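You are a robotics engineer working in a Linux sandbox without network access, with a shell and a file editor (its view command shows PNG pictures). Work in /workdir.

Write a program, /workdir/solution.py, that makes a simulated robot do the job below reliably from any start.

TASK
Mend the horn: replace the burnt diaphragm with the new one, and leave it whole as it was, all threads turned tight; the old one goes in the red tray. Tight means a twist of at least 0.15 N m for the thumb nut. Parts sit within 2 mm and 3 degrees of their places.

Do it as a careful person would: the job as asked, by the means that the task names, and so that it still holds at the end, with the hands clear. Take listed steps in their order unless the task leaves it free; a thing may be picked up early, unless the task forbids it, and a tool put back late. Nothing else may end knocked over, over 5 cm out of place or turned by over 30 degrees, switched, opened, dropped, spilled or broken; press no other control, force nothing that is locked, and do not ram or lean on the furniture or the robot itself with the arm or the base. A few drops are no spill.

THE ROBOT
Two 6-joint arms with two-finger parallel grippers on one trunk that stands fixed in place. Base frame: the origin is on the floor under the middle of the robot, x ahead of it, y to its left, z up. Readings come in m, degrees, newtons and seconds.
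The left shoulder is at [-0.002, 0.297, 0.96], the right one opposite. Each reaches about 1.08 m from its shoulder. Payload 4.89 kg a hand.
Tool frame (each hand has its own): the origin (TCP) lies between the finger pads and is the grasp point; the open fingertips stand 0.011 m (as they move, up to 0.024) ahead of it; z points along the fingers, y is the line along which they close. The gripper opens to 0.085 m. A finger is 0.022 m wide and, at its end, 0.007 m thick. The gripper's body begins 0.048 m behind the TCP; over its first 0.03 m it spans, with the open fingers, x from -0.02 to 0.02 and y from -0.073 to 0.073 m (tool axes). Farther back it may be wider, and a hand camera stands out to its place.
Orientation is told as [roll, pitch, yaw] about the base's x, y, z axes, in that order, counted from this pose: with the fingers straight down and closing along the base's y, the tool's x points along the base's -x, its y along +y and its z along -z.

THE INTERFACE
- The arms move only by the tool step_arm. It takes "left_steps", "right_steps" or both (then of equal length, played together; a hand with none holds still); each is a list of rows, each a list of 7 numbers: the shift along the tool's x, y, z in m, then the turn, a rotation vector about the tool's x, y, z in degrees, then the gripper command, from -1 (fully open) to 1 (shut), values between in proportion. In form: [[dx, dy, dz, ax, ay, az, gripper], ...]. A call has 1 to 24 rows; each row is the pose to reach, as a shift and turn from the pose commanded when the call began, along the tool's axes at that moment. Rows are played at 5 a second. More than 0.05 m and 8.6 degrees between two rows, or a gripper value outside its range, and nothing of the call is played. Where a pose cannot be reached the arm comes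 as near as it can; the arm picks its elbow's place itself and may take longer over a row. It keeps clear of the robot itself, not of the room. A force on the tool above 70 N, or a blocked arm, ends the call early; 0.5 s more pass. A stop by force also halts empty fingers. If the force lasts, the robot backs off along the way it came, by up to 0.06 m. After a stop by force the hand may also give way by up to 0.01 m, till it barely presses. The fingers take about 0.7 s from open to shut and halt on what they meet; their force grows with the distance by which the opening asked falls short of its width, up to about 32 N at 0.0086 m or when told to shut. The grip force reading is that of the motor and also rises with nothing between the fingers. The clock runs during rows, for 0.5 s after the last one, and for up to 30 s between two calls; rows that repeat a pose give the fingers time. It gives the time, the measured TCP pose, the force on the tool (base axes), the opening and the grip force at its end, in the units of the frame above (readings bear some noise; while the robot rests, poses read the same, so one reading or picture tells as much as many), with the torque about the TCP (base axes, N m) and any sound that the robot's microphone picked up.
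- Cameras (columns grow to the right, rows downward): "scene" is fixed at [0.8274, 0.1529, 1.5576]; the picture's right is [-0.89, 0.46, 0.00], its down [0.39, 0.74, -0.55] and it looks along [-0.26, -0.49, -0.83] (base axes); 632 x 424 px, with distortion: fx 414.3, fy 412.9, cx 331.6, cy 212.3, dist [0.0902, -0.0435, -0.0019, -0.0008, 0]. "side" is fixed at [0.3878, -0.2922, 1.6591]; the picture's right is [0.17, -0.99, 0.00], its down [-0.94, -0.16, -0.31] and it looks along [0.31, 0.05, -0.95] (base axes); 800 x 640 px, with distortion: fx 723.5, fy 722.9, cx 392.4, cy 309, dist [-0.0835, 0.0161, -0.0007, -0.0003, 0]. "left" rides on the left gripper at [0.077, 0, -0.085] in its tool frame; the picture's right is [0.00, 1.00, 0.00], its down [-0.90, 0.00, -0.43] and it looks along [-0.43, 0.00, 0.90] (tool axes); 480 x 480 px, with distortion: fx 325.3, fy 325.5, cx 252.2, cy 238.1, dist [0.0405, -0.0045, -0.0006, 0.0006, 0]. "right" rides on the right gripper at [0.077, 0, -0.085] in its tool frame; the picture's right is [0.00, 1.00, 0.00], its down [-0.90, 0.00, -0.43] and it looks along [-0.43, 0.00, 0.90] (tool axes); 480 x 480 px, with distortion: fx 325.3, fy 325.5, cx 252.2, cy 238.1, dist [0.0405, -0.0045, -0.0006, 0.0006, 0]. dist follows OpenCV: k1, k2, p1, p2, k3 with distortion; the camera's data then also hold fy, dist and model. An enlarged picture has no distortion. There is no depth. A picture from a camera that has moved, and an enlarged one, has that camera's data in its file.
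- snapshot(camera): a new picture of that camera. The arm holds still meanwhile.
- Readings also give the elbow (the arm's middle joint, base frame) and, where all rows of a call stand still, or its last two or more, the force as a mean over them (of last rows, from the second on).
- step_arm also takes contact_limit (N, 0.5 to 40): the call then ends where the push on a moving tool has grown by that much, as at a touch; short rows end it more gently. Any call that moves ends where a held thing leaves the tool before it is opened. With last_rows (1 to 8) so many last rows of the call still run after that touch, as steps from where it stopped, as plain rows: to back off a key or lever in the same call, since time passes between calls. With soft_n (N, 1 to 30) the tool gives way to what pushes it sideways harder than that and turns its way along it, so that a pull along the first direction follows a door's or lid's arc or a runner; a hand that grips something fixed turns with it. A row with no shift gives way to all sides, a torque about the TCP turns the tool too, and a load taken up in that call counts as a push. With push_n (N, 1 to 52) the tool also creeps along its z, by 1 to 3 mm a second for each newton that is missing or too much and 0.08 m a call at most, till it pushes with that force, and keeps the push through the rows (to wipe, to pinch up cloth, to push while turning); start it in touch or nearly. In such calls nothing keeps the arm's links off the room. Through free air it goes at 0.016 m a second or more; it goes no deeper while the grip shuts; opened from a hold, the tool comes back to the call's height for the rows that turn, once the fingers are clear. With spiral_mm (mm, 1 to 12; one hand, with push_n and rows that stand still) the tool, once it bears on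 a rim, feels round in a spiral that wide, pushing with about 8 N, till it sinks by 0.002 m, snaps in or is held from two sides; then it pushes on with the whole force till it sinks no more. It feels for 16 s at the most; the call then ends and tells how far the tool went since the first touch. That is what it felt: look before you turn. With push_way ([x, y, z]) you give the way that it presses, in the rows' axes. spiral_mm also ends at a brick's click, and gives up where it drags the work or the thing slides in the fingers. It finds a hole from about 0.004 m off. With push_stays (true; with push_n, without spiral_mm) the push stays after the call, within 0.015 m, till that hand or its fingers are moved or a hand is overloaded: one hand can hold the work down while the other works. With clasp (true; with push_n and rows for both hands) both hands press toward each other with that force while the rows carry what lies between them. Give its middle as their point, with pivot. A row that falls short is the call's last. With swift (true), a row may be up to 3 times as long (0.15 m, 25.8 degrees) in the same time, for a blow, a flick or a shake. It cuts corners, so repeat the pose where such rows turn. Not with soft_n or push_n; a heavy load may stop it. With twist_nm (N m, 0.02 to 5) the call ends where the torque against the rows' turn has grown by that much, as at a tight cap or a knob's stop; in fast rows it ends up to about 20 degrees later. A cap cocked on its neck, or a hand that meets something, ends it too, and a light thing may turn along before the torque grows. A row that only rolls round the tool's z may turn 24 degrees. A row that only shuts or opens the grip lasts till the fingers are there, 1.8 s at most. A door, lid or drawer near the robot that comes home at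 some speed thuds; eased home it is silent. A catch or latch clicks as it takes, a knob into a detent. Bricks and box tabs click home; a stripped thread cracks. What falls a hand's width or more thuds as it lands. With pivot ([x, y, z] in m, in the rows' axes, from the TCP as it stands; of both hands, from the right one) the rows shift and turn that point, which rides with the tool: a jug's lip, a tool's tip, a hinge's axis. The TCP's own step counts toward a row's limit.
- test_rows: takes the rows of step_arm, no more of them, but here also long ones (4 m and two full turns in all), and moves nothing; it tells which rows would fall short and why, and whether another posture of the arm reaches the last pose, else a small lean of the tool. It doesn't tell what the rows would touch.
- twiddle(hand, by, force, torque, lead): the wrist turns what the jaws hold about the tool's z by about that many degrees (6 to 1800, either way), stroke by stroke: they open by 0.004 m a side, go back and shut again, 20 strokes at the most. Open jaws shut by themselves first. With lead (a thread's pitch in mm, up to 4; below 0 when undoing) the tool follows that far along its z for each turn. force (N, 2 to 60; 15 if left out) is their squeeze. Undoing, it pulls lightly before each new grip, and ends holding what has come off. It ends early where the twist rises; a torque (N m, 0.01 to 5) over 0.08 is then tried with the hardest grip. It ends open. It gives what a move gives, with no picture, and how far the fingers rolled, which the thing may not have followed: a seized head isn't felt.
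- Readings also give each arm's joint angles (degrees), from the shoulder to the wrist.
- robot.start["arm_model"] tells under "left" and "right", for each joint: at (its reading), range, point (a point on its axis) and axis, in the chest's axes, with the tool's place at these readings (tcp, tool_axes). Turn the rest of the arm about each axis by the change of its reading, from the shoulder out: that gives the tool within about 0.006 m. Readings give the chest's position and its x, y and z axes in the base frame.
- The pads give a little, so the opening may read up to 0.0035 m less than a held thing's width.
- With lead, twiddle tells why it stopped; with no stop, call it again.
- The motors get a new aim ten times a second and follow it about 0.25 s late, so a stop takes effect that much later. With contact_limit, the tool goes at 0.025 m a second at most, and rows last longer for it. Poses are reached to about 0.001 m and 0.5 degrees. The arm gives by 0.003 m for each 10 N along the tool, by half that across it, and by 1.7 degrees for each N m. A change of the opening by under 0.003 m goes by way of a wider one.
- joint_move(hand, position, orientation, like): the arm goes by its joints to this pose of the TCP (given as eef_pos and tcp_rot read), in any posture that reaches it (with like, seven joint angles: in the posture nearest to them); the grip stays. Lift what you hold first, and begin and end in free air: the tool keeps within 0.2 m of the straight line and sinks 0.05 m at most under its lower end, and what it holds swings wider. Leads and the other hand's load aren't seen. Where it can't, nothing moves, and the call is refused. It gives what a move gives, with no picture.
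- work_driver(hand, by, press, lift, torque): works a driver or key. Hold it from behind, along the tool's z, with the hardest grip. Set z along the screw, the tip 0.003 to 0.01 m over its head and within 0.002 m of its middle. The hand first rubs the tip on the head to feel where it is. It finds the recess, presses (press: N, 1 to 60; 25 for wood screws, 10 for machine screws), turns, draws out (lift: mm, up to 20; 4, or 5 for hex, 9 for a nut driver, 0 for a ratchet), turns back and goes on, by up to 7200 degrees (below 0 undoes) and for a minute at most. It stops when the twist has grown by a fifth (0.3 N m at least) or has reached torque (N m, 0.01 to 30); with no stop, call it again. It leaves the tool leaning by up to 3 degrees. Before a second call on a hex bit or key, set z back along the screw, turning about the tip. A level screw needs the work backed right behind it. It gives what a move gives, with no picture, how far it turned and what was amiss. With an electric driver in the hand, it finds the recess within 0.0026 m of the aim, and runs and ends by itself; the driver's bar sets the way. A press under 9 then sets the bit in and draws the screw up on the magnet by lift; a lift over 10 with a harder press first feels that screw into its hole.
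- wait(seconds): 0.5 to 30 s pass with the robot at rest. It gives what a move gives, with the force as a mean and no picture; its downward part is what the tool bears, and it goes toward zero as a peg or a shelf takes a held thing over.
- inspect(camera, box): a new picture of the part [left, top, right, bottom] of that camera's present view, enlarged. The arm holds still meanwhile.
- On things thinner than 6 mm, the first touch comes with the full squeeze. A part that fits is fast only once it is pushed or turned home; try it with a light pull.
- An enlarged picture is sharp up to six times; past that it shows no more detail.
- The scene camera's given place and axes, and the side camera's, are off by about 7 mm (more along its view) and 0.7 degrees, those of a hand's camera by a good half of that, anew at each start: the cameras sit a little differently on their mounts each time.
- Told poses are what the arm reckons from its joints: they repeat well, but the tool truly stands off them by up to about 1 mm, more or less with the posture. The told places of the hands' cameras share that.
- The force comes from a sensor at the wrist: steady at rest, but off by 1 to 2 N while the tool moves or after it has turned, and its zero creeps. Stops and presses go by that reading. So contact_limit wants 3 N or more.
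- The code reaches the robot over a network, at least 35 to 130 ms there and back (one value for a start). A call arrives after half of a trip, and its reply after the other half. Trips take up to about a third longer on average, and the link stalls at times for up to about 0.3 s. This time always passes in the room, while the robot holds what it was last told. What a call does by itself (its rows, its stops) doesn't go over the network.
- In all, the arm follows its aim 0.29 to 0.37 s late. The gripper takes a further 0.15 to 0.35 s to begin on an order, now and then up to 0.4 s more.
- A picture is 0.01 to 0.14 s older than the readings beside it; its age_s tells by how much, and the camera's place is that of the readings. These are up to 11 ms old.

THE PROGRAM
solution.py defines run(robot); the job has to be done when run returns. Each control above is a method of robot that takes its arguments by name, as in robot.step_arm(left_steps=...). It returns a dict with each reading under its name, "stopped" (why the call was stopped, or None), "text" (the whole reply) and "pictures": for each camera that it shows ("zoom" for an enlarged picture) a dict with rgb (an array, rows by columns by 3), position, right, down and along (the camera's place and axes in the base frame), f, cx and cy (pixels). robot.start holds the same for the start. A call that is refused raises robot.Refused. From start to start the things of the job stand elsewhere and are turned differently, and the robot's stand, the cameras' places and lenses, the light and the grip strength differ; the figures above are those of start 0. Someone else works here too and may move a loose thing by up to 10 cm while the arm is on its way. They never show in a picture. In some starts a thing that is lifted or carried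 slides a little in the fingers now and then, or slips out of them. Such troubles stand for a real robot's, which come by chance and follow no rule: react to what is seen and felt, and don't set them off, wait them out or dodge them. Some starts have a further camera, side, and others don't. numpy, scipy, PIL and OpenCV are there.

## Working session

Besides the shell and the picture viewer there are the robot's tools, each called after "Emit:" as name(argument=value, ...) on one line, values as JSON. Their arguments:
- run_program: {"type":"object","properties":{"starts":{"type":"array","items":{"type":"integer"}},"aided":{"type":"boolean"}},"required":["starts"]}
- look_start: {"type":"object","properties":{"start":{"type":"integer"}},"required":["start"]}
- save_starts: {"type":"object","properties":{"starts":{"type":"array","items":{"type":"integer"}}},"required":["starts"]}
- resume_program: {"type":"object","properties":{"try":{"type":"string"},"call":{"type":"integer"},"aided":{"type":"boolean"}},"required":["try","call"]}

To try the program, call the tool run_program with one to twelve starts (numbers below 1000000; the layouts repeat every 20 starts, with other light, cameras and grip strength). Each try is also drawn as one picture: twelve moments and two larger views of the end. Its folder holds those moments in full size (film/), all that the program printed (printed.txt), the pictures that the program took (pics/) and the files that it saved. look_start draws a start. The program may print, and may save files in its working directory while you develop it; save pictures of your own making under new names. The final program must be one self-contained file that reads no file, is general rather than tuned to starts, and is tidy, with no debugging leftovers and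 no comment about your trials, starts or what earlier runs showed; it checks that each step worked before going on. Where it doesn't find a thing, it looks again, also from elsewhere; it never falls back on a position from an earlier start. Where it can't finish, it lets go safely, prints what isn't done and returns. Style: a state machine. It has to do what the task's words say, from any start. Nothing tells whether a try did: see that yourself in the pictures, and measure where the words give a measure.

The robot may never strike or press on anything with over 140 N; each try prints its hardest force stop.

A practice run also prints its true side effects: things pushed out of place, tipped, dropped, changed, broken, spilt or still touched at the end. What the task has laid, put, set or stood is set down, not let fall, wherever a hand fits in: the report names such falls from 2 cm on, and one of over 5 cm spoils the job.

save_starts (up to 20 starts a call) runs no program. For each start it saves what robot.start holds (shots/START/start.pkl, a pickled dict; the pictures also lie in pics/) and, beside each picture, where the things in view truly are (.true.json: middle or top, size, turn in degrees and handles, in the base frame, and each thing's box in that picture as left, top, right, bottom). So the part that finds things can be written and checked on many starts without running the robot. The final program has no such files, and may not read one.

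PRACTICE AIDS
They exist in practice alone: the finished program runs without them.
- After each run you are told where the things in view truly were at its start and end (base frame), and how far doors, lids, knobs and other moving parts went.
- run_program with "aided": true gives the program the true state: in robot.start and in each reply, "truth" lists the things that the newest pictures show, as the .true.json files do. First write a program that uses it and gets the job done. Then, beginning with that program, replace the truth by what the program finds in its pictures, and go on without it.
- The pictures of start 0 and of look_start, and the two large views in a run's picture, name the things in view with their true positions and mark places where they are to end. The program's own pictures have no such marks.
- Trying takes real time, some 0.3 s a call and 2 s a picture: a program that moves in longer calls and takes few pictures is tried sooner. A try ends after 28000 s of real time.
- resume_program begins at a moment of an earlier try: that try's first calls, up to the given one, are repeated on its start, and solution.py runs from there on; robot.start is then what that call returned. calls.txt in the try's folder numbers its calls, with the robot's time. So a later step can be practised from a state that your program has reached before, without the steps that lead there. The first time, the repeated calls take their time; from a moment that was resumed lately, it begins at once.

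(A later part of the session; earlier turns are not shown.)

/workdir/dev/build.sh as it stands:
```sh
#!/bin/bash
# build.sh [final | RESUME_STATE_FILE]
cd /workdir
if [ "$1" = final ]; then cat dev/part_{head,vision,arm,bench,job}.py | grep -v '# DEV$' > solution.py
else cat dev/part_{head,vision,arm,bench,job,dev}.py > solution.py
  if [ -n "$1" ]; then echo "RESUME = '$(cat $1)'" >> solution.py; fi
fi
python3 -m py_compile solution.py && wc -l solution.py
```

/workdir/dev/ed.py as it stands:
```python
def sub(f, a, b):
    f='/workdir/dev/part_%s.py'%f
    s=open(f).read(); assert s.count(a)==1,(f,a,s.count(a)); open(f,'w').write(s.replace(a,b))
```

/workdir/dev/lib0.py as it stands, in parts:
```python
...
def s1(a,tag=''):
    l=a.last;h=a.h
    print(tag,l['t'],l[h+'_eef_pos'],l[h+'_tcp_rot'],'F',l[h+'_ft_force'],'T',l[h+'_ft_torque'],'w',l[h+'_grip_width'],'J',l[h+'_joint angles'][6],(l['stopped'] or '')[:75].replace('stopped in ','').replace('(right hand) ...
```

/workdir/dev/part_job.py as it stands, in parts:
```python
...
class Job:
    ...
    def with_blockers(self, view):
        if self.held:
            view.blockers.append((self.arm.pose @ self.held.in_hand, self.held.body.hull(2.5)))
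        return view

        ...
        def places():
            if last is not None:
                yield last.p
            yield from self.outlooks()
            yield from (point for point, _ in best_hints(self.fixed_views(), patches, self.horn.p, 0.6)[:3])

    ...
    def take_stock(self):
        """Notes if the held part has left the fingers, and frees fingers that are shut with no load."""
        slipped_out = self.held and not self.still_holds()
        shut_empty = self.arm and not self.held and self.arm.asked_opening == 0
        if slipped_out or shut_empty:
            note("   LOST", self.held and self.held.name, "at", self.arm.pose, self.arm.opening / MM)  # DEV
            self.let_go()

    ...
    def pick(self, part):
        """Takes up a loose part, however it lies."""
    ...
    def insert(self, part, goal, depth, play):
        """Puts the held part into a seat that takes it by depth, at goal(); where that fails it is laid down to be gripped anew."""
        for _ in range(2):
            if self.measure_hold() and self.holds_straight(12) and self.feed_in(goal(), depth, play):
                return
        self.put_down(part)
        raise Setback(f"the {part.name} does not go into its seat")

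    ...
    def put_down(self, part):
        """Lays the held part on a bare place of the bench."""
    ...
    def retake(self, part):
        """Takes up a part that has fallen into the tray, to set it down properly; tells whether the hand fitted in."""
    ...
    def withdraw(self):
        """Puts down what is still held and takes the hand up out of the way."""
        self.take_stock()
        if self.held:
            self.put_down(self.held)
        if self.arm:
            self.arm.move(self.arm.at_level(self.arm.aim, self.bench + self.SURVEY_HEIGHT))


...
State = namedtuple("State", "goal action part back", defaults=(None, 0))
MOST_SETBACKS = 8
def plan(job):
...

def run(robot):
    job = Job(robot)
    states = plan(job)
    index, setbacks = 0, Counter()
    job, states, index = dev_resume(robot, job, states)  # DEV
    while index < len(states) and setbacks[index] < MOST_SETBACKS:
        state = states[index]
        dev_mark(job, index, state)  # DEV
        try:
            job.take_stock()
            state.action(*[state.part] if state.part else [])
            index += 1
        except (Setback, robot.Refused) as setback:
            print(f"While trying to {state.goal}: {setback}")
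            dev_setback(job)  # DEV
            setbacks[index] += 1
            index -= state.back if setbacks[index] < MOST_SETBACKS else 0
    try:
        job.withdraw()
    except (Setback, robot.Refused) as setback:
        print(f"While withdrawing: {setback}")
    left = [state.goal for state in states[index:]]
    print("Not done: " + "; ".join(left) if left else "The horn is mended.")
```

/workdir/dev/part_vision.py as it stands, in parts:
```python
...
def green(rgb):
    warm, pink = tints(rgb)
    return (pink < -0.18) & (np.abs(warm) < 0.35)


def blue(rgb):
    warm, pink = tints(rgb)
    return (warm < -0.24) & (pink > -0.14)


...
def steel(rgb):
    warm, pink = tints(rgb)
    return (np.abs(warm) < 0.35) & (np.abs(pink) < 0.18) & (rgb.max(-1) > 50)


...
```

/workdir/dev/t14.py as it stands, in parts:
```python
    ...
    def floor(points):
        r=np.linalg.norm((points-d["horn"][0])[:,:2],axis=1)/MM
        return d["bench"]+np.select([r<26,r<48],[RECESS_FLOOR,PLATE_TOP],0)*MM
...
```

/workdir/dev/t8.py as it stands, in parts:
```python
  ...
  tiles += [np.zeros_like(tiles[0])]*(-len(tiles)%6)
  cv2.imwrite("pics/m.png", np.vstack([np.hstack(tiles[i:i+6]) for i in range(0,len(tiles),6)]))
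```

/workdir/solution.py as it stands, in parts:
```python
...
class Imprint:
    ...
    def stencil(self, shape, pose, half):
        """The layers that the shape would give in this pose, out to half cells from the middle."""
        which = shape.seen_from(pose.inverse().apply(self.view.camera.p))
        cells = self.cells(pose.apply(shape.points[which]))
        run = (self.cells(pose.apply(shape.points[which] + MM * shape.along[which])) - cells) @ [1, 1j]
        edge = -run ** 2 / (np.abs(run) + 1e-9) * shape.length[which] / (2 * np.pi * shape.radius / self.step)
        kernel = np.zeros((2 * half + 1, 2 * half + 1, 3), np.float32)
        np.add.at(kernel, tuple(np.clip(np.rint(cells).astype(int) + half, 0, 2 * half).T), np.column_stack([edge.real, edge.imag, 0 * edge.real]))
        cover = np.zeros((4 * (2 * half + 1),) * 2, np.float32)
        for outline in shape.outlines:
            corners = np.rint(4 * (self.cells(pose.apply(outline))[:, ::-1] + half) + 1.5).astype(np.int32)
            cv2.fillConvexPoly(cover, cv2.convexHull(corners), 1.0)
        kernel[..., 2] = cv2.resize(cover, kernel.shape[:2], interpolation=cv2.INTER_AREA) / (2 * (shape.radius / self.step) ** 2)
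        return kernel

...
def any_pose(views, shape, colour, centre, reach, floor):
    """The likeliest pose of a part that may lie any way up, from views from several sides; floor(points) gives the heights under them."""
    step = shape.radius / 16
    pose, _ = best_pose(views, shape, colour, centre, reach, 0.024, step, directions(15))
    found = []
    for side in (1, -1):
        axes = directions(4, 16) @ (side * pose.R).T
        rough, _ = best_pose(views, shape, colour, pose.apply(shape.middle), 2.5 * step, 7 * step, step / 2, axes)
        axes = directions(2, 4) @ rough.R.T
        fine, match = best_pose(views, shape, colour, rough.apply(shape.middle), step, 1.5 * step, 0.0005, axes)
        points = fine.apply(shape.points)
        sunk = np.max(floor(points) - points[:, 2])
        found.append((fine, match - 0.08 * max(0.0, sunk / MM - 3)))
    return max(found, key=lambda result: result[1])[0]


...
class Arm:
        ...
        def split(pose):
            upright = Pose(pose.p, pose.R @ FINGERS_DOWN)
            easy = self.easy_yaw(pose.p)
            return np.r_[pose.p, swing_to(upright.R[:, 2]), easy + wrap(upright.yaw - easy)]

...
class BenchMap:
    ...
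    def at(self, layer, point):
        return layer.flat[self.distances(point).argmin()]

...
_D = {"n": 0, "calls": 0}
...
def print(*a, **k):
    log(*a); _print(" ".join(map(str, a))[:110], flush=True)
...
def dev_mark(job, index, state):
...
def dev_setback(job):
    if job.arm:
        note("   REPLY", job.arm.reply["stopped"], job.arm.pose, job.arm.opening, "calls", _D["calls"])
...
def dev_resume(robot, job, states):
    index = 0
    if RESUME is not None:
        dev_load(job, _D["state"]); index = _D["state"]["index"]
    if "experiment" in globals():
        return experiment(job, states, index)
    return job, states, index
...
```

```bash
cd /workdir
for f in runs/0{1[5-9],2,3}*/log.txt; do awk -v d=${f:5:12} '/CHAOS drop/{c=1} /held thing left|no longer between|has left the fingers/{ if(!c){w=$0; n=1} } /LOST/{ if(n){ printf "%s %s | %s\n", d, substr(w,17,62), substr($0,9,62)}; n=0; c=0}' $f; done | sed 's/(right hand).*|  */| /; s/stopped in //' | cut -c1-170
```

```text
015_start12/ undo the second nut: the thumb nut 2 has left the fingers | at (785.9 -309.9 850.9|0.1 -0.2 y156.6) 
015_start6/l set the first nut aside: row 2 | at (662.4 -339.0 880.8|-0.1 0.4 y153.4) 
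015_start8/l set the first nut aside: row 11 | at (751.5 -374.9 888.7|0.1 -0.0 y85.3) 
018_start4/l  in row 23 (left hand): the held thing left the tool; the comm | thumb nut 1 at (559.4 386.3 877.1|0.0 0.1 y169.0) 0.00 
018_start8/l  in row 8 | new diaphragm at (732.6 -243.8 878.6|0.0 0.0 y-32.7) 0.00 
019_start22/  in row 11 (left hand): the held thing left the tool; the comm | new diaphragm at (660.8 347.3 879.5|0.1 -0.0 y69.1) 0.00 
019_start23/  in row 3 | back cover at (679.9 54.6 880.4|-0.2 0.1 y28.1) 0.00 
019_start29/  in row 8 (left hand): the held thing left the tool; the comma | burnt diaphragm at (772.9 -13.8 1040.8|0.2 -0.1 y-22.4) 0.00 
021_start22/  in row 1 (left hand): the held thing left the tool; the comma | thumb nut 2 at (490.7 464.7 880.8|-5.9 14.0 y23.3) 0.00 
024_start42/  in row 11 (left hand): the held thing left the tool; the comm | new diaphragm at (638.0 345.5 880.4|-0.1 -0.4 y80.8) 0.00 
025_start60/  in row 10 | burnt diaphragm at (684.7 -462.6 897.5|0.1 0.0 y-25.5) 0.00 
025_start61/  in row 5 | thumb nut 1 at (750.6 -354.5 879.6|35.0 -23.5 y56.1) 0.00 
025_start61/  in row 2 | thumb nut 1 at (667.3 -231.4 879.6|-0.2 -0.2 y6.2) 0.00 
025_start64/  in row 3 (left hand): the held thing left the tool; the comma | back cover at (517.1 393.3 880.4|-0.3 -0.1 y6.6) 0.00 
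026_start64/  in row 11 (left hand): the held thing left the tool; the comm | thumb nut 2 at (701.7 397.0 900.8|-0.2 -0.1 y9.3) 0.00 
028_start65/  in row 12 | thumb nut 1 at (614.4 -293.2 878.3|-0.2 0.2 y67.9) 0.00 
028_start65/  in row 2 | thumb nut 2 at (795.0 -188.2 879.8|0.1 0.2 y2.5) 0.00 
028_start73/  in row 7 | back cover at (768.9 -174.6 879.8|0.1 -0.1 y15.2) 0.00 
028_start78/  in row 4 | thumb nut 1 at (713.2 -278.6 879.5|0.0 0.0 y4.8) 0.00 
028_start78/  in row 5 | thumb nut 1 at (703.8 -322.3 879.2|-7.7 -40.5 y-13.0) 0.00 
028_start78/  in row 2 | thumb nut 2 at (658.9 -108.8 879.6|0.1 0.1 y14.7) 0.00 
029_start65/  in row 5 | back cover at (643.2 -30.5 880.2|0.2 -0.4 y17.7) 0.00 
```

```bash
cd /workdir; dev/build.sh final; grep -nE "note\(|dev_|DEV|truth|CHAOS|open\(|pickle|start [0-9]|trial|TODO|imwrite" solution.py; python3 - <<'E'
import ast,re
src=open('/workdir/solution.py').read(); t=ast.parse(src)
names=[n.name for n in ast.walk(t) if isinstance(n,(ast.FunctionDef,ast.ClassDef))]
names+=[x.id for n in ast.walk(t) if isinstance(n,ast.Assign) for tg in n.targets for x in ast.walk(tg) if isinstance(x,ast.Name)]
names+=[x.attr for n in ast.walk(t) if isinstance(n,ast.Assign) for tg in n.targets for x in ast.walk(tg) if isinstance(x,ast.Attribute)]
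print("used once:",sorted({n for n in names if len(re.findall(r'\b'+n+r'\b',src))<2}))
print("longest lines:",sorted((len(l),i+1) for i,l in enumerate(src.split('\n')))[-8:])
E
python3 -m pyflakes solution.py 2>&1 | head; grep -n "^# \|    # " solution.py
```

```text
1780 solution.py
used once: ['__add__', '__matmul__']
longest lines: [(136, 267), (136, 560), (136, 571), (138, 586), (138, 685), (139, 1541), (140, 713), (147, 546)]
python3.13: No module named pyflakes
25:# ---------------------------------------------------------------- geometry
120:# ---------------------------------------------------------------- colours
179:# ---------------------------------------------------------------- the parts
181:# A circular edge about the part's z; it shows on the side given, between the colours given.
183:# An upright cylinder that hides what lies behind it.
185:# A ring-shaped patch of one colour at a height, for the rough search.
297:# ---------------------------------------------------------------- pictures
646:# ---------------------------------------------------------------- one arm
850:# ---------------------------------------------------------------- things on the bench
852:# A kind of part. outline, holes: its rims from above; body: from any side; width, waist, depth (mm): the fingers close on
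853:# that width at that height of it and reach so far past; room (mm): the bare bench that it wants round it;
854:# rock (degrees): how far it may lean when it is let go on its foot or head; edges: the least share of its body's rims that show.
860:# A pose of the hand with the width between its fingers, and how awkward it is.
1012:# ---------------------------------------------------------------- the job
1037:    # ---- where things are
1073:    # ---- moving
1112:    # ---- looking
1269:    # ---- taking hold
1383:    # ---- setting down
1483:    # ---- turning the nuts
1536:    # ---- the states
1729:# ---------------------------------------------------------------- the state machine
1731:# After a setback the machine goes back by so many states and on from there.
```

```bash
cd /workdir; python3 - <<'E'
import sys; sys.path.insert(0,'dev')
from ed import sub
f='/workdir/dev/part_job.py'; s=open(f).read()
s=s[:s.index('def run(robot):')]+'''def work_through(job, states):
    """Runs the states in turn, trying again after setbacks; gives the goals that were not reached."""
    index, setbacks = 0, Counter()
    index = _D.pop("first", 0)  # DEV
    while index < len(states) and setbacks[index] < MOST_SETBACKS:
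        state = states[index]
        dev_mark(job, index, state)  # DEV
        try:
            job.take_stock()
            state.action(*[state.part] if state.part else [])
            index += 1
        except (Setback, job.robot.Refused) as setback:
            print(f"While trying to {state.goal}: {setback}")
            dev_setback(job)  # DEV
            setbacks[index] += 1
            index -= state.back if setbacks[index] < MOST_SETBACKS else 0
    return [state.goal for state in states[index:]]


def run(robot):
    job = Job(robot)
    _D["first"] = dev_resume(robot, job, None)[2]  # DEV
    not_done = work_through(job, plan(job))
    not_done += work_through(job, [State("take the hands clear", job.withdraw)])
    print("Not done: " + "; ".join(not_done) if not_done else "The horn is mended.")
'''
open(f,'w').write(s)
sub('job','''        self.take_stock()
        if self.held:
            self.put_down(self.held)''','''        if self.held:
            self.put_down(self.held)''')
sub('vision','''    """The likeliest pose of a part that may lie any way up, from views from several sides; floor(points) gives the heights under them."""''',
'''    """The likeliest pose of a part that may lie any way up, seen from several sides; floor gives the heights under points."""''')
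sub('vision','''        np.add.at(kernel, tuple(np.clip(np.rint(cells).astype(int) + half, 0, 2 * half).T), np.column_stack([edge.real, edge.imag, 0 * edge.real]))
''','''        places = np.clip(np.rint(cells).astype(int) + half, 0, 2 * half)
        np.add.at(kernel, tuple(places.T), np.column_stack([edge.real, edge.imag, 0 * edge.real]))
''')
E
dev/build.sh final; tail -55 solution.py; grep -cE "_D\b|dev_|note\(" solution.py; md5sum solution.py
```

```text
1781 solution.py


# ---------------------------------------------------------------- the state machine

# After a setback the machine goes back by so many states and on from there.
State = namedtuple("State", "goal action part back", defaults=(None, 0))
MOST_SETBACKS = 8


def plan(job):
    first, second = job.nuts
    return [
        State("find the horn", job.find_horn),
        State("calibrate the hand camera", job.calibrate_camera, back=1),
        State("survey the bench", job.survey_bench),
        State("undo the first nut", job.undo_nut, first),
        State("set the first nut aside", job.set_aside, first, back=1),
        State("undo the second nut", job.undo_nut, second),
        State("set the second nut aside", job.set_aside, second, back=1),
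        State("lift the cover", job.take_out, job.cover),
        State("set the cover aside", job.set_aside, job.cover),
        State("lift the burnt diaphragm", job.take_out, job.old),
        State("put the burnt diaphragm in the tray", job.bin_old, job.old),
        State("seat the new diaphragm", job.seat_new, job.new),
        State("seat the cover", job.seat_cover, job.cover),
        State("start the first nut", job.start_nut, first),
        State("tighten the first nut", job.tighten_nut, first, back=1),
        State("start the second nut", job.start_nut, second),
        State("tighten the second nut", job.tighten_nut, second, back=1),
        State("check the tray", job.bin_old, job.old),
        State("look the horn over", job.inspect_horn),
    ]


def work_through(job, states):
    """Runs the states in turn, trying again after setbacks; gives the goals that were not reached."""
    index, setbacks = 0, Counter()
    while index < len(states) and setbacks[index] < MOST_SETBACKS:
        state = states[index]
        try:
            job.take_stock()
            state.action(*[state.part] if state.part else [])
            index += 1
        except (Setback, job.robot.Refused) as setback:
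            print(f"While trying to {state.goal}: {setback}")
            setbacks[index] += 1
            index -= state.back if setbacks[index] < MOST_SETBACKS else 0
    return [state.goal for state in states[index:]]


def run(robot):
    job = Job(robot)
    not_done = work_through(job, plan(job))
    not_done += work_through(job, [State("take the hands clear", job.withdraw)])
    print("Not done: " + "; ".join(not_done) if not_done else "The horn is mended.")
0
f9fab21e8e0f2ea40e910766131c8cf8  solution.py
```

Emit:
run_program(starts=[100,101,102,103,104,105,106,107,108,109])

```text
start 100: the program ran to its end; ended at 627 s after 315 calls; force stops 0; side effects: none; picture: runs/032_start100/film.png
truly, at the start (base frame, m): horn driver middle [0.688, -0.218, 0.76], turned -73.0 degrees; new diaphragm middle [0.744, -0.06, 0.729], turned 29.0 degrees; back cover middle [0.688, -0.218, 0.794], turned -73.0 degrees; thumb nut middle [0.676, -0.178, 0.803], turned -73.0 degrees; thumb nut middle [0.7, -0.258, 0.803], turned -73.0 degrees; tray top [0.658, -0.492, 0.724], turned -64.0 degrees; electric cross screwdriver middle [0.717, 0.214, 0.879], turned 0.0 degrees; way bar (green end pushed in: it drives in; red: o middle [0.717, 0.209, 0.828], slid to 0.005 (shut -0.005, open 0.005); red tray middle [0.658, -0.492, 0.732], turned -64.0 degrees; electric cross screwdriver shaft middle [0.717, 0.215, 0.775], turned to 0.0 degrees (shut 0.0, open 360.0); cross screwdriver middle [0.801, 0.215, 0.821], turned 0.0 degrees; tool block middle [0.76, 0.215, 0.755], turned 0.0 degrees; dome tweeter middle [0.658, 0.312, 0.734], turned -90.0 degrees; screw block middle [0.575, 0.36, 0.73], turned -90.0 degrees
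truly, at the end (base frame, m): horn driver middle [0.688, -0.218, 0.76], turned -73.0 degrees; new diaphragm middle [0.688, -0.218, 0.787], turned -62.0 degrees; back cover middle [0.689, -0.218, 0.794], turned -73.0 degrees; thumb nut middle [0.676, -0.177, 0.803], turned -96.0 degrees; thumb nut middle [0.7, -0.258, 0.803], turned -90.0 degrees; burnt diaphragm middle [0.658, -0.492, 0.733], turned -19.0 degrees; tray top [0.658, -0.492, 0.724], turned -64.0 degrees; leaflet middle [0.964, -0.227, 0.853], turned -100.0 degrees; red tray middle [0.658, -0.492, 0.732], turned -64.0 degrees; bass port middle [0.58, 0.482, 0.746], turned -90.0 degrees
truly, parts that move: way bar (green end pushed in: it drives in; red: o slides from -5 (shut) to 5 (open) mm: 5 at the start, 5 to 5 on the way, 5 at the end; electric cross screwdriver shaft turns from 0 (shut) to 360 (open) degrees: 0 at the start, 0 to 0 on the way, 0 at the end
The horn is mended.

start 101: the program ran to its end; ended at 688 s after 338 calls; force stops 0; side effects: none; picture: runs/032_start101/film.png
truly, at the start (base frame, m): horn driver middle [0.82, -0.279, 0.76], turned -109.0 degrees; new diaphragm middle [0.685, -0.032, 0.729], turned -143.0 degrees; back cover middle [0.82, -0.279, 0.794], turned -109.0 degrees; thumb nut middle [0.833, -0.239, 0.803], turned -109.0 degrees; thumb nut middle [0.806, -0.319, 0.803], turned -109.0 degrees; tray top [0.855, -0.476, 0.724], turned -77.0 degrees; electric cross screwdriver middle [0.767, 0.214, 0.879], turned 0.0 degrees; way bar (green end pushed in: it drives in; red: o middle [0.767, 0.209, 0.828], slid to 0.005 (shut -0.005, open 0.005); electric cross screwdriver shaft middle [0.767, 0.215, 0.775], turned to 0.0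 degrees (shut 0.0, open 360.0); cross screwdriver middle [0.851, 0.215, 0.821], turned 0.0 degrees
truly, at the end (base frame, m): horn driver middle [0.82, -0.279, 0.76], turned -109.0 degrees; new diaphragm middle [0.82, -0.279, 0.787], turned 48.0 degrees; back cover middle [0.82, -0.279, 0.794], turned -109.0 degrees; thumb nut middle [0.833, -0.239, 0.803], turned -129.0 degrees; thumb nut middle [0.806, -0.319, 0.803], turned -129.0 degrees; burnt diaphragm middle [0.854, -0.476, 0.733], turned 173.0 degrees; tray top [0.855, -0.476, 0.724], turned -77.0 degrees; leaflet middle [1.057, -0.258, 0.853], turned -88.0 degrees; red tray middle [0.855, -0.476, 0.732], turned -77.0 degrees
truly, parts that move: way bar (green end pushed in: it drives in; red: o slides from -5 (shut) to 5 (open) mm: 5 at the start, 5 to 5 on the way, 5 at the end; electric cross screwdriver shaft turns from 0 (shut) to 360 (open) degrees: 0 at the start, 0 to 0 on the way, 0 at the end
While trying to seat the new diaphragm: stopped in row 9 (right hand): the held thing left the tool; the commanded pose is now the measured one
The horn is mended.

start 102: the program ran to its end; ended at 673 s after 367 calls; force stops 0; side effects: none; picture: runs/032_start102/film.png
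truly, at the start (base frame, m): horn driver middle [0.626, 0.324, 0.76], turned -93.0 degrees; new diaphragm middle [0.884, 0.356, 0.729], turned -54.0 degrees; back cover middle [0.626, 0.324, 0.794], turned -93.0 degrees; thumb nut middle [0.628, 0.366, 0.803], turned -93.0 degrees; thumb nut middle [0.624, 0.282, 0.803], turned -93.0 degrees; tray top [0.832, 0.22, 0.724], turned -28.0 degrees; electric cross screwdriver middle [0.391, 0.694, 0.879], turned 45.0 degrees; way bar (green end pushed in: it drives in; red: o middle [0.394, 0.69, 0.828], slid to 0.005 (shut -0.005, open 0.005); cross screwdriver middle [0.45, 0.754, 0.821], turned 45.0 degrees; electric cross screwdriver shaft middle [0.391, 0.694, 0.775], turned to 0.0 degrees (shut 0.0, open 360.0); tool block middle [0.421, 0.725, 0.755], turned 45.0 degrees; dome tweeter middle [0.28, 0.721, 0.734], turned -45.0 degrees; screw block middle [0.187, 0.697, 0.73], turned -45.0 degrees; dome midrange middle [0.227, 0.788, 0.739], turned -45.0 degrees; square woofer middle [0.331, 0.857, 0.753], turned -40.0 degrees
truly, at the end (base frame, m): horn driver middle [0.626, 0.324, 0.76], turned -93.0 degrees; new diaphragm middle [0.626, 0.324, 0.787], turned 23.0 degrees; back cover middle [0.626, 0.324, 0.794], turned -93.0 degrees; thumb nut middle [0.628, 0.366, 0.803], turned -118.0 degrees; thumb nut middle [0.624, 0.282, 0.803], turned -103.0 degrees; burnt diaphragm middle [0.833, 0.22, 0.733], turned -170.0 degrees; tray top [0.832, 0.22, 0.724], turned -28.0 degrees; sanding disc middle [0.605, -0.662, 0.94], turned to 0.0 degrees (shut 0.0, open 360.0); red tray middle [0.832, 0.22, 0.732], turned -28.0 degrees; leaflet middle [0.952, 0.507, 0.853], turned -45.0 degrees; sander switch middle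 [0.548, -0.657, 0.815], turned to -12.0 degrees (shut -12.0, open 12.0)
truly, parts that move: way bar (green end pushed in: it drives in; red: o slides from -5 (shut) to 5 (open) mm: 5 at the start, 5 to 5 on the way, 5 at the end; electric cross screwdriver shaft turns from 0 (shut) to 360 (open) degrees: 0 at the start, 0 to 0 on the way, 0 at the end; sanding disc turns from 0 (shut) to 360 (open) degrees: 0 at the start, 0 to 0 on the way, 0 at the end; sander switch turns from -12 (shut) to 12 (open) degrees: -12 at the start, -12 to -12 on the way, -12 at the end
While trying to start the first nut: stopped in row 4 (left hand): the held thing left the tool; the commanded pose is now the measured one
The horn is mended.

start 103: the program ran to its end; ended at 660 s after 326 calls; force stops 0; side effects: none; picture: runs/032_start103/film.png
truly, at the start (base frame, m): horn driver middle [0.719, -0.129, 0.76], turned -77.0 degrees; new diaphragm middle [0.806, 0.022, 0.729], turned 49.0 degrees; back cover middle [0.719, -0.129, 0.794], turned -77.0 degrees; thumb nut middle [0.71, -0.088, 0.803], turned -77.0 degrees; thumb nut middle [0.729, -0.17, 0.803], turned -77.0 degrees; tray top [0.705, -0.427, 0.724], turned -75.0 degrees; electric cross screwdriver middle [0.717, 0.264, 0.879], turned 0.0 degrees; way bar (green end pushed in: it drives in; red: o middle [0.717, 0.259, 0.828], slid to 0.005 (shut -0.005, open 0.005); cross screwdriver middle [0.801, 0.265, 0.821], turned 0.0 degrees; electric cross screwdriver shaft middle [0.717, 0.265, 0.775], turned to 0.0 degrees (shut 0.0, open 360.0); tool block middle [0.76, 0.265, 0.755], turned 0.0 degrees; woofer screw middle [0.575, 0.359, 0.742], turned -90.0 degrees; dome tweeter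 middle [0.658, 0.362, 0.734], turned -90.0 degrees; woofer screw middle [0.575, 0.393, 0.742], turned -90.0 degrees; screw block middle [0.575, 0.41, 0.73], turned -90.0 degrees; dome midrange middle [0.668, 0.447, 0.739], turned -90.0 degrees
truly, at the end (base frame, m): horn driver middle [0.719, -0.129, 0.76], turned -76.0 degrees; new diaphragm middle [0.719, -0.129, 0.787], turned 130.0 degrees; back cover middle [0.719, -0.129, 0.794], turned -76.0 degrees; thumb nut middle [0.709, -0.088, 0.803], turned -105.0 degrees; thumb nut middle [0.729, -0.17, 0.803], turned -97.0 degrees; burnt diaphragm middle [0.703, -0.427, 0.733], turned 168.0 degrees; tray top [0.705, -0.427, 0.724], turned -75.0 degrees; leaflet middle [1.021, -0.242, 0.853], turned -80.0 degrees; electric cross screwdriver middle [0.717, 0.264, 0.879], turned 0.0 degrees; red tray middle [0.705, -0.427, 0.732], turned -75.0 degrees; woofer screw middle [0.575, 0.393, 0.742], turned -90.0 degrees; way bar (green end pushed in: it drives in; red: o middle [0.717, 0.259, 0.828], slid to 0.005 (shut -0.005, open 0.005); woofer screw middle [0.575, 0.359, 0.742], turned -90.0 degrees; cross screwdriver middle [0.801, 0.265, 0.821], turned 0.0 degrees
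truly, parts that move: way bar (green end pushed in: it drives in; red: o slides from -5 (shut) to 5 (open) mm: 5 at the start, 5 to 5 on the way, 5 at the end; electric cross screwdriver shaft turns from 0 (shut) to 360 (open) degrees: 0 at the start, 0 to 0 on the way, 0 at the end
The horn is mended.

start 104: the program ran to its end; ended at 674 s after 342 calls; force stops 0; side effects: none; picture: runs/032_start104/film.png
truly, at the start (base frame, m): horn driver middle [0.518, 0.393, 0.76], turned -8.0 degrees; new diaphragm middle [0.571, 0.633, 0.729], turned 100.0 degrees; back cover middle [0.518, 0.393, 0.794], turned -8.0 degrees; thumb nut middle [0.477, 0.399, 0.803], turned -8.0 degrees; thumb nut middle [0.56, 0.387, 0.803], turned -8.0 degrees; tray top [0.694, 0.205, 0.724], turned -55.0 degrees; electric cross screwdriver middle [0.25, 0.694, 0.879], turned 45.0 degrees; cross screwdriver middle [0.308, 0.754, 0.821], turned 45.0 degrees; way bar (green end pushed in: it drives in; red: o middle [0.253, 0.69, 0.828], slid to 0.005 (shut -0.005, open 0.005); red tray middle [0.694, 0.205, 0.732], turned -55.0 degrees; electric cross screwdriver shaft middle [0.249, 0.694, 0.775], turned to 0.0 degrees (shut 0.0, open 360.0); tool block middle [0.279, 0.725, 0.755], turned 45.0 degrees
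truly, at the end (base frame, m): horn driver middle [0.518, 0.393, 0.76], turned -8.0 degrees; new diaphragm middle [0.518, 0.393, 0.787], turned 50.0 degrees; back cover middle [0.518, 0.392, 0.794], turned -8.0 degrees; thumb nut middle [0.477, 0.399, 0.803], turned -38.0 degrees; thumb nut middle [0.56, 0.387, 0.803], turned -43.0 degrees; burnt diaphragm middle [0.695, 0.205, 0.733], turned -8.0 degrees; tray top [0.695, 0.205, 0.724], turned -55.0 degrees; sanding disc middle [0.464, -0.662, 0.94], turned to 0.0 degrees (shut 0.0, open 360.0); rough maple brace middle [0.509, -0.41, 0.765], turned -127.0 degrees; red tray middle [0.695, 0.205, 0.732], turned -55.0 degrees; electric cross screwdriver middle [0.25, 0.694, 0.879], turned 45.0 degrees; disc sander middle [0.421, -0.742, 0.885], turned -135.0 degrees
truly, parts that move: way bar (green end pushed in: it drives in; red: o slides from -5 (shut) to 5 (open) mm: 5 at the start, 5 to 5 on the way, 5 at the end; electric cross screwdriver shaft turns from 0 (shut) to 360 (open) degrees: 0 at the start, 0 to 0 on the way, 0 at the end; sanding disc turns from 0 (shut) to 360 (open) degrees: 0 at the start, 0 to 0 on the way, 0 at the end
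The horn is mended.

start 105: the program ran to its end; ended at 809 s after 397 calls; force stops 0; side effects: none; picture: runs/032_start105/film.png
truly, at the start (base frame, m): horn driver middle [0.635, -0.188, 0.76], turned -77.0 degrees; new diaphragm middle [0.858, -0.059, 0.729], turned 66.0 degrees; back cover middle [0.635, -0.188, 0.794], turned -77.0 degrees; thumb nut middle [0.626, -0.147, 0.803], turned -77.0 degrees; thumb nut middle [0.644, -0.229, 0.803], turned -77.0 degrees; tray top [0.797, -0.442, 0.724], turned -63.0 degrees; electric cross screwdriver middle [0.717, 0.264, 0.879], turned 0.0 degrees; way bar (green end pushed in: it drives in; red: o middle [0.717, 0.259, 0.828], slid to 0.005 (shut -0.005, open 0.005); electric cross screwdriver shaft middle [0.717, 0.265, 0.775], turned to 0.0 degrees (shut 0.0, open 360.0); cross screwdriver middle [0.801, 0.265, 0.821], turned 0.0 degrees; red tray middle [0.797, -0.442, 0.732], turned -63.0 degrees; tool block middle [0.76, 0.265, 0.755], turned 0.0 degrees
truly, at the end (base frame, m): horn driver middle [0.634, -0.188, 0.76], turned -77.0 degrees; new diaphragm middle [0.635, -0.188, 0.787], turned -32.0 degrees; back cover middle [0.634, -0.188, 0.794], turned -77.0 degrees; thumb nut middle [0.625, -0.147, 0.803], turned -86.0 degrees; thumb nut middle [0.644, -0.229, 0.803], turned -65.0 degrees; burnt diaphragm middle [0.797, -0.441, 0.733], turned -11.0 degrees; tray top [0.797, -0.442, 0.724], turned -63.0 degrees; red tray middle [0.797, -0.442, 0.732], turned -63.0 degrees; electric cross screwdriver middle [0.717, 0.264, 0.879], turned 0.0 degrees
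truly, parts that move: way bar (green end pushed in: it drives in; red: o slides from -5 (shut) to 5 (open) mm: 5 at the start, 5 to 5 on the way, 5 at the end; electric cross screwdriver shaft turns from 0 (shut) to 360 (open) degrees: 0 at the start, 0 to 0 on the way, 0 at the end
While trying to start the second nut: stopped in row 10 (right hand): the held thing left the tool; the commanded pose is now the measured one
While trying to start the second nut: stopped in row 5 (right hand): the held thing left the tool; the commanded pose is now the measured one
The horn is mended.

start 106: the program ran to its end; ended at 615 s after 320 calls; force stops 0; side effects: none; picture: runs/032_start106/film.png
truly, at the start (base frame, m): horn driver middle [0.664, -0.297, 0.76], turned -92.0 degrees; new diaphragm middle [0.686, -0.07, 0.729], turned 82.0 degrees; back cover middle [0.664, -0.297, 0.794], turned -92.0 degrees; thumb nut middle [0.666, -0.255, 0.803], turned -92.0 degrees; thumb nut middle [0.662, -0.339, 0.803], turned -92.0 degrees; tray top [0.753, -0.47, 0.724], turned -69.0 degrees; electric cross screwdriver middle [0.667, 0.214, 0.879], turned 0.0 degrees; way bar (green end pushed in: it drives in; red: o middle [0.667, 0.209, 0.828], slid to 0.005 (shut -0.005, open 0.005); red tray middle [0.753, -0.47, 0.732], turned -69.0 degrees; electric cross screwdriver shaft middle [0.667, 0.215, 0.775], turned to 0.0 degrees (shut 0.0, open 360.0); cross screwdriver middle [0.751, 0.215, 0.821], turned 0.0 degrees; tool block middle [0.71, 0.215, 0.755], turned 0.0 degrees
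truly, at the end (base frame, m): horn driver middle [0.664, -0.297, 0.76], turned -93.0 degrees; new diaphragm middle [0.664, -0.297, 0.787], turned 147.0 degrees; back cover middle [0.664, -0.298, 0.794], turned -92.0 degrees; thumb nut middle [0.666, -0.255, 0.803], turned -64.0 degrees; thumb nut middle [0.662, -0.339, 0.803], turned -71.0 degrees; burnt diaphragm middle [0.753, -0.47, 0.733], turned 165.0 degrees; tray top [0.753, -0.47, 0.724], turned -69.0 degrees; red tray middle [0.753, -0.47, 0.732], turned -69.0 degrees; leaflet middle [0.984, -0.337, 0.853], turned -85.0 degrees; electric cross screwdriver middle [0.667, 0.214, 0.879], turned 0.0 degrees
truly, parts that move: way bar (green end pushed in: it drives in; red: o slides from -5 (shut) to 5 (open) mm: 5 at the start, 5 to 5 on the way, 5 at the end; electric cross screwdriver shaft turns from 0 (shut) to 360 (open) degrees: 0 at the start, 0 to 0 on the way, 0 at the end
The horn is mended.

start 107: the program ran to its end; ended at 664 s after 331 calls; force stops 0; side effects: none; picture: runs/032_start107/film.png
truly, at the start (base frame, m): horn driver middle [0.662, -0.26, 0.76], turned -88.0 degrees; new diaphragm middle [0.607, -0.134, 0.729], turned 169.0 degrees; back cover middle [0.662, -0.26, 0.794], turned -88.0 degrees; thumb nut middle [0.661, -0.218, 0.803], turned -88.0 degrees; thumb nut middle [0.663, -0.302, 0.803], turned -88.0 degrees; tray top [0.7, -0.443, 0.724], turned -67.0 degrees; electric cross screwdriver middle [0.617, 0.264, 0.879], turned 0.0 degrees; way bar (green end pushed in: it drives in; red: o middle [0.617, 0.259, 0.828], slid to 0.005 (shut -0.005, open 0.005); cross screwdriver middle [0.701, 0.265, 0.821], turned 0.0 degrees;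 red tray middle [0.7, -0.443, 0.732], turned -67.0 degrees; electric cross screwdriver shaft middle [0.617, 0.264, 0.775], turned to 0.0 degrees (shut 0.0, open 360.0); tool block middle [0.66, 0.265, 0.755], turned 0.0 degrees; leaflet middle [0.902, -0.162, 0.853], turned -94.0 degrees
truly, at the end (base frame, m): horn driver middle [0.662, -0.26, 0.76], turned -88.0 degrees; new diaphragm middle [0.662, -0.26, 0.787], turned -121.0 degrees; back cover middle [0.662, -0.26, 0.794], turned -89.0 degrees; thumb nut middle [0.661, -0.218, 0.803], turned -61.0 degrees; thumb nut middle [0.663, -0.302, 0.803], turned -89.0 degrees; burnt diaphragm middle [0.699, -0.443, 0.733], turned 166.0 degrees; tray top [0.7, -0.443, 0.724], turned -67.0 degrees; leaflet middle [0.902, -0.162, 0.853], turned -94.0 degrees; red tray middle [0.7, -0.443, 0.732], turned -67.0 degrees; electric cross screwdriver middle [0.617, 0.264, 0.879], turned 0.0 degrees; way bar (green end pushed in: it drives in; red: o middle [0.617, 0.259, 0.828], slid to 0.005 (shut -0.005, open 0.005)
truly, parts that move: way bar (green end pushed in: it drives in; red: o slides from -5 (shut) to 5 (open) mm: 5 at the start, 5 to 5 on the way, 5 at the end; electric cross screwdriver shaft turns from 0 (shut) to 360 (open) degrees: 0 at the start, 0 to 0 on the way, 0 at the end
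While trying to start the first nut: stopped in row 8 (right hand): the held thing left the tool; the commanded pose is now the measured one
The horn is mended.

start 108: the program ran to its end; ended at 617 s after 312 calls; force stops 0; side effects: none; picture: runs/032_start108/film.png
truly, at the start (base frame, m): horn driver middle [0.681, -0.314, 0.76], turned -76.0 degrees; new diaphragm middle [0.785, -0.149, 0.729], turned 6.0 degrees; back cover middle [0.681, -0.314, 0.794], turned -76.0 degrees; thumb nut middle [0.671, -0.273, 0.803], turned -76.0 degrees; thumb nut middle [0.691, -0.355, 0.803], turned -76.0 degrees; tray top [0.703, -0.538, 0.724], turned -76.0 degrees; electric cross screwdriver middle [0.717, 0.164, 0.879], turned 0.0 degrees; way bar (green end pushed in: it drives in; red: o middle [0.717, 0.159, 0.828], slid to 0.005 (shut -0.005, open 0.005); red tray middle [0.703, -0.538, 0.732], turned -76.0 degrees; electric cross screwdriver shaft middle [0.717, 0.165, 0.775], turned to 0.0 degrees (shut 0.0, open 360.0); cross screwdriver middle [0.801, 0.165, 0.821], turned 0.0 degrees; tool block middle [0.76, 0.165, 0.755], turned 0.0 degrees; woofer screw middle [0.575, 0.259, 0.742], turned -90.0 degrees; dome tweeter middle [0.658, 0.262, 0.734], turned -90.0 degrees; screw block middle [0.575, 0.31, 0.73], turned -90.0 degrees
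truly, at the end (base frame, m): horn driver middle [0.68, -0.314, 0.76], turned -76.0 degrees; new diaphragm middle [0.68, -0.314, 0.787], turned -83.0 degrees; back cover middle [0.681, -0.315, 0.794], turned -76.0 degrees; thumb nut middle [0.67, -0.274, 0.803], turned -102.0 degrees; thumb nut middle [0.691, -0.355, 0.803], turned -96.0 degrees; burnt diaphragm middle [0.702, -0.538, 0.733], turned -22.0 degrees; tray top [0.703, -0.538, 0.724], turned -76.0 degrees; red tray middle [0.703, -0.538, 0.732], turned -76.0 degrees; leaflet middle [1.014, -0.28, 0.853], turned -91.0 degrees
truly, parts that move: way bar (green end pushed in: it drives in; red: o slides from -5 (shut) to 5 (open) mm: 5 at the start, 5 to 5 on the way, 5 at the end; electric cross screwdriver shaft turns from 0 (shut) to 360 (open) degrees: 0 at the start, 0 to 0 on the way, 0 at the end
The horn is mended.

start 109: the program ran to its end; ended at 635 s after 322 calls; force stops 0; side effects: none; picture: runs/032_start109/film.png
truly, at the start (base frame, m): horn driver middle [0.851, 0.171, 0.76], turned -4.0 degrees; new diaphragm middle [0.771, 0.374, 0.729], turned 177.0 degrees; back cover middle [0.851, 0.171, 0.794], turned -4.0 degrees; thumb nut middle [0.809, 0.175, 0.803], turned -4.0 degrees; thumb nut middle [0.893, 0.168, 0.803], turned -4.0 degrees; tray top [0.994, 0.043, 0.724], turned -39.0 degrees; electric cross screwdriver middle [0.532, 0.552, 0.879], turned 45.0 degrees; way bar (green end pushed in: it drives in; red: o middle [0.536, 0.549, 0.828], slid to 0.005 (shut -0.005, open 0.005); electric cross screwdriver shaft middle [0.532, 0.553, 0.775], turned to 0.0 degrees (shut 0.0, open 360.0); cross screwdriver middle [0.591, 0.613, 0.821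], turned 45.0 degrees; woofer screw middle [0.365, 0.519, 0.742], turned -45.0 degrees; tool block middle [0.562, 0.583, 0.755], turned 45.0 degrees; woofer screw middle [0.341, 0.543, 0.742], turned -45.0 degrees; dome tweeter middle [0.421, 0.58, 0.734], turned -45.0 degrees; screw block middle [0.329, 0.555, 0.73], turned -45.0 degrees; woofer screw middle [0.317, 0.567, 0.742], turned -45.0 degrees
truly, at the end (base frame, m): horn driver middle [0.851, 0.172, 0.76], turned -4.0 degrees; new diaphragm middle [0.851, 0.171, 0.787], turned 168.0 degrees; back cover middle [0.851, 0.172, 0.794], turned -4.0 degrees; thumb nut middle [0.809, 0.175, 0.803], turned -27.0 degrees; thumb nut middle [0.892, 0.168, 0.803], turned -89.0 degrees; burnt diaphragm middle [0.987, 0.045, 0.733], turned -15.0 degrees; tray top [0.994, 0.043, 0.724], turned -39.0 degrees; leaflet middle [1.043, 0.379, 0.853], turned -44.0 degrees; red tray middle [0.994, 0.043, 0.732], turned -39.0 degrees
truly, parts that move: way bar (green end pushed in: it drives in; red: o slides from -5 (shut) to 5 (open) mm: 5 at the start, 5 to 5 on the way, 5 at the end; electric cross screwdriver shaft turns from 0 (shut) to 360 (open) degrees: 0 at the start, 0 to 0 on the way, 0 at the end
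The horn is mended.
```

```bash
cd /workdir; cat > dev/ends.py <<'E'
# for each try of a run: the close-up of the seated new diaphragm and the last close-up of the horn
import sys,glob,cv2,numpy as np,json
sys.path.insert(0,'dev')
from t8 import *
tiles=[]
for d in sorted(glob.glob('runs/%s_*'%sys.argv[1])):
    z=sorted(glob.glob(d+'/pics/*_zoom.png'),key=lambda f:int(f.split('/')[-1].split('_')[0]))
    ims=[cv2.imread(f) for f in z]
    def tint(im):
        rgb=im[...,::-1].astype(np.float32); return steel(rgb).mean(),blue(rgb).mean(),green(rgb).mean()
    T=[tint(i) for i in ims]
    cand=[k for k,t in enumerate(T) if t[0]>0.45 and t[1]<0.01 and t[2]<0.12]
    row=[ims[cand[-1]] if cand else ims[0]*0,ims[-1]]
    row=[cv2.resize(i,(280,280),interpolation=cv2.INTER_AREA) for i in row]
    cv2.putText(row[0],d.split('start')[1],(4,22),0,0.8,(0,0,255),2); tiles.append(np.vstack(row))
tiles+=[tiles[0]*0]*(-len(tiles)%5)
cv2.imwrite('pics/m.png',np.vstack([np.hstack(tiles[i:i+5]) for i in range(0,len(tiles),5)]))
E
python3 dev/ends.py 032
```

```text
(no output)
```

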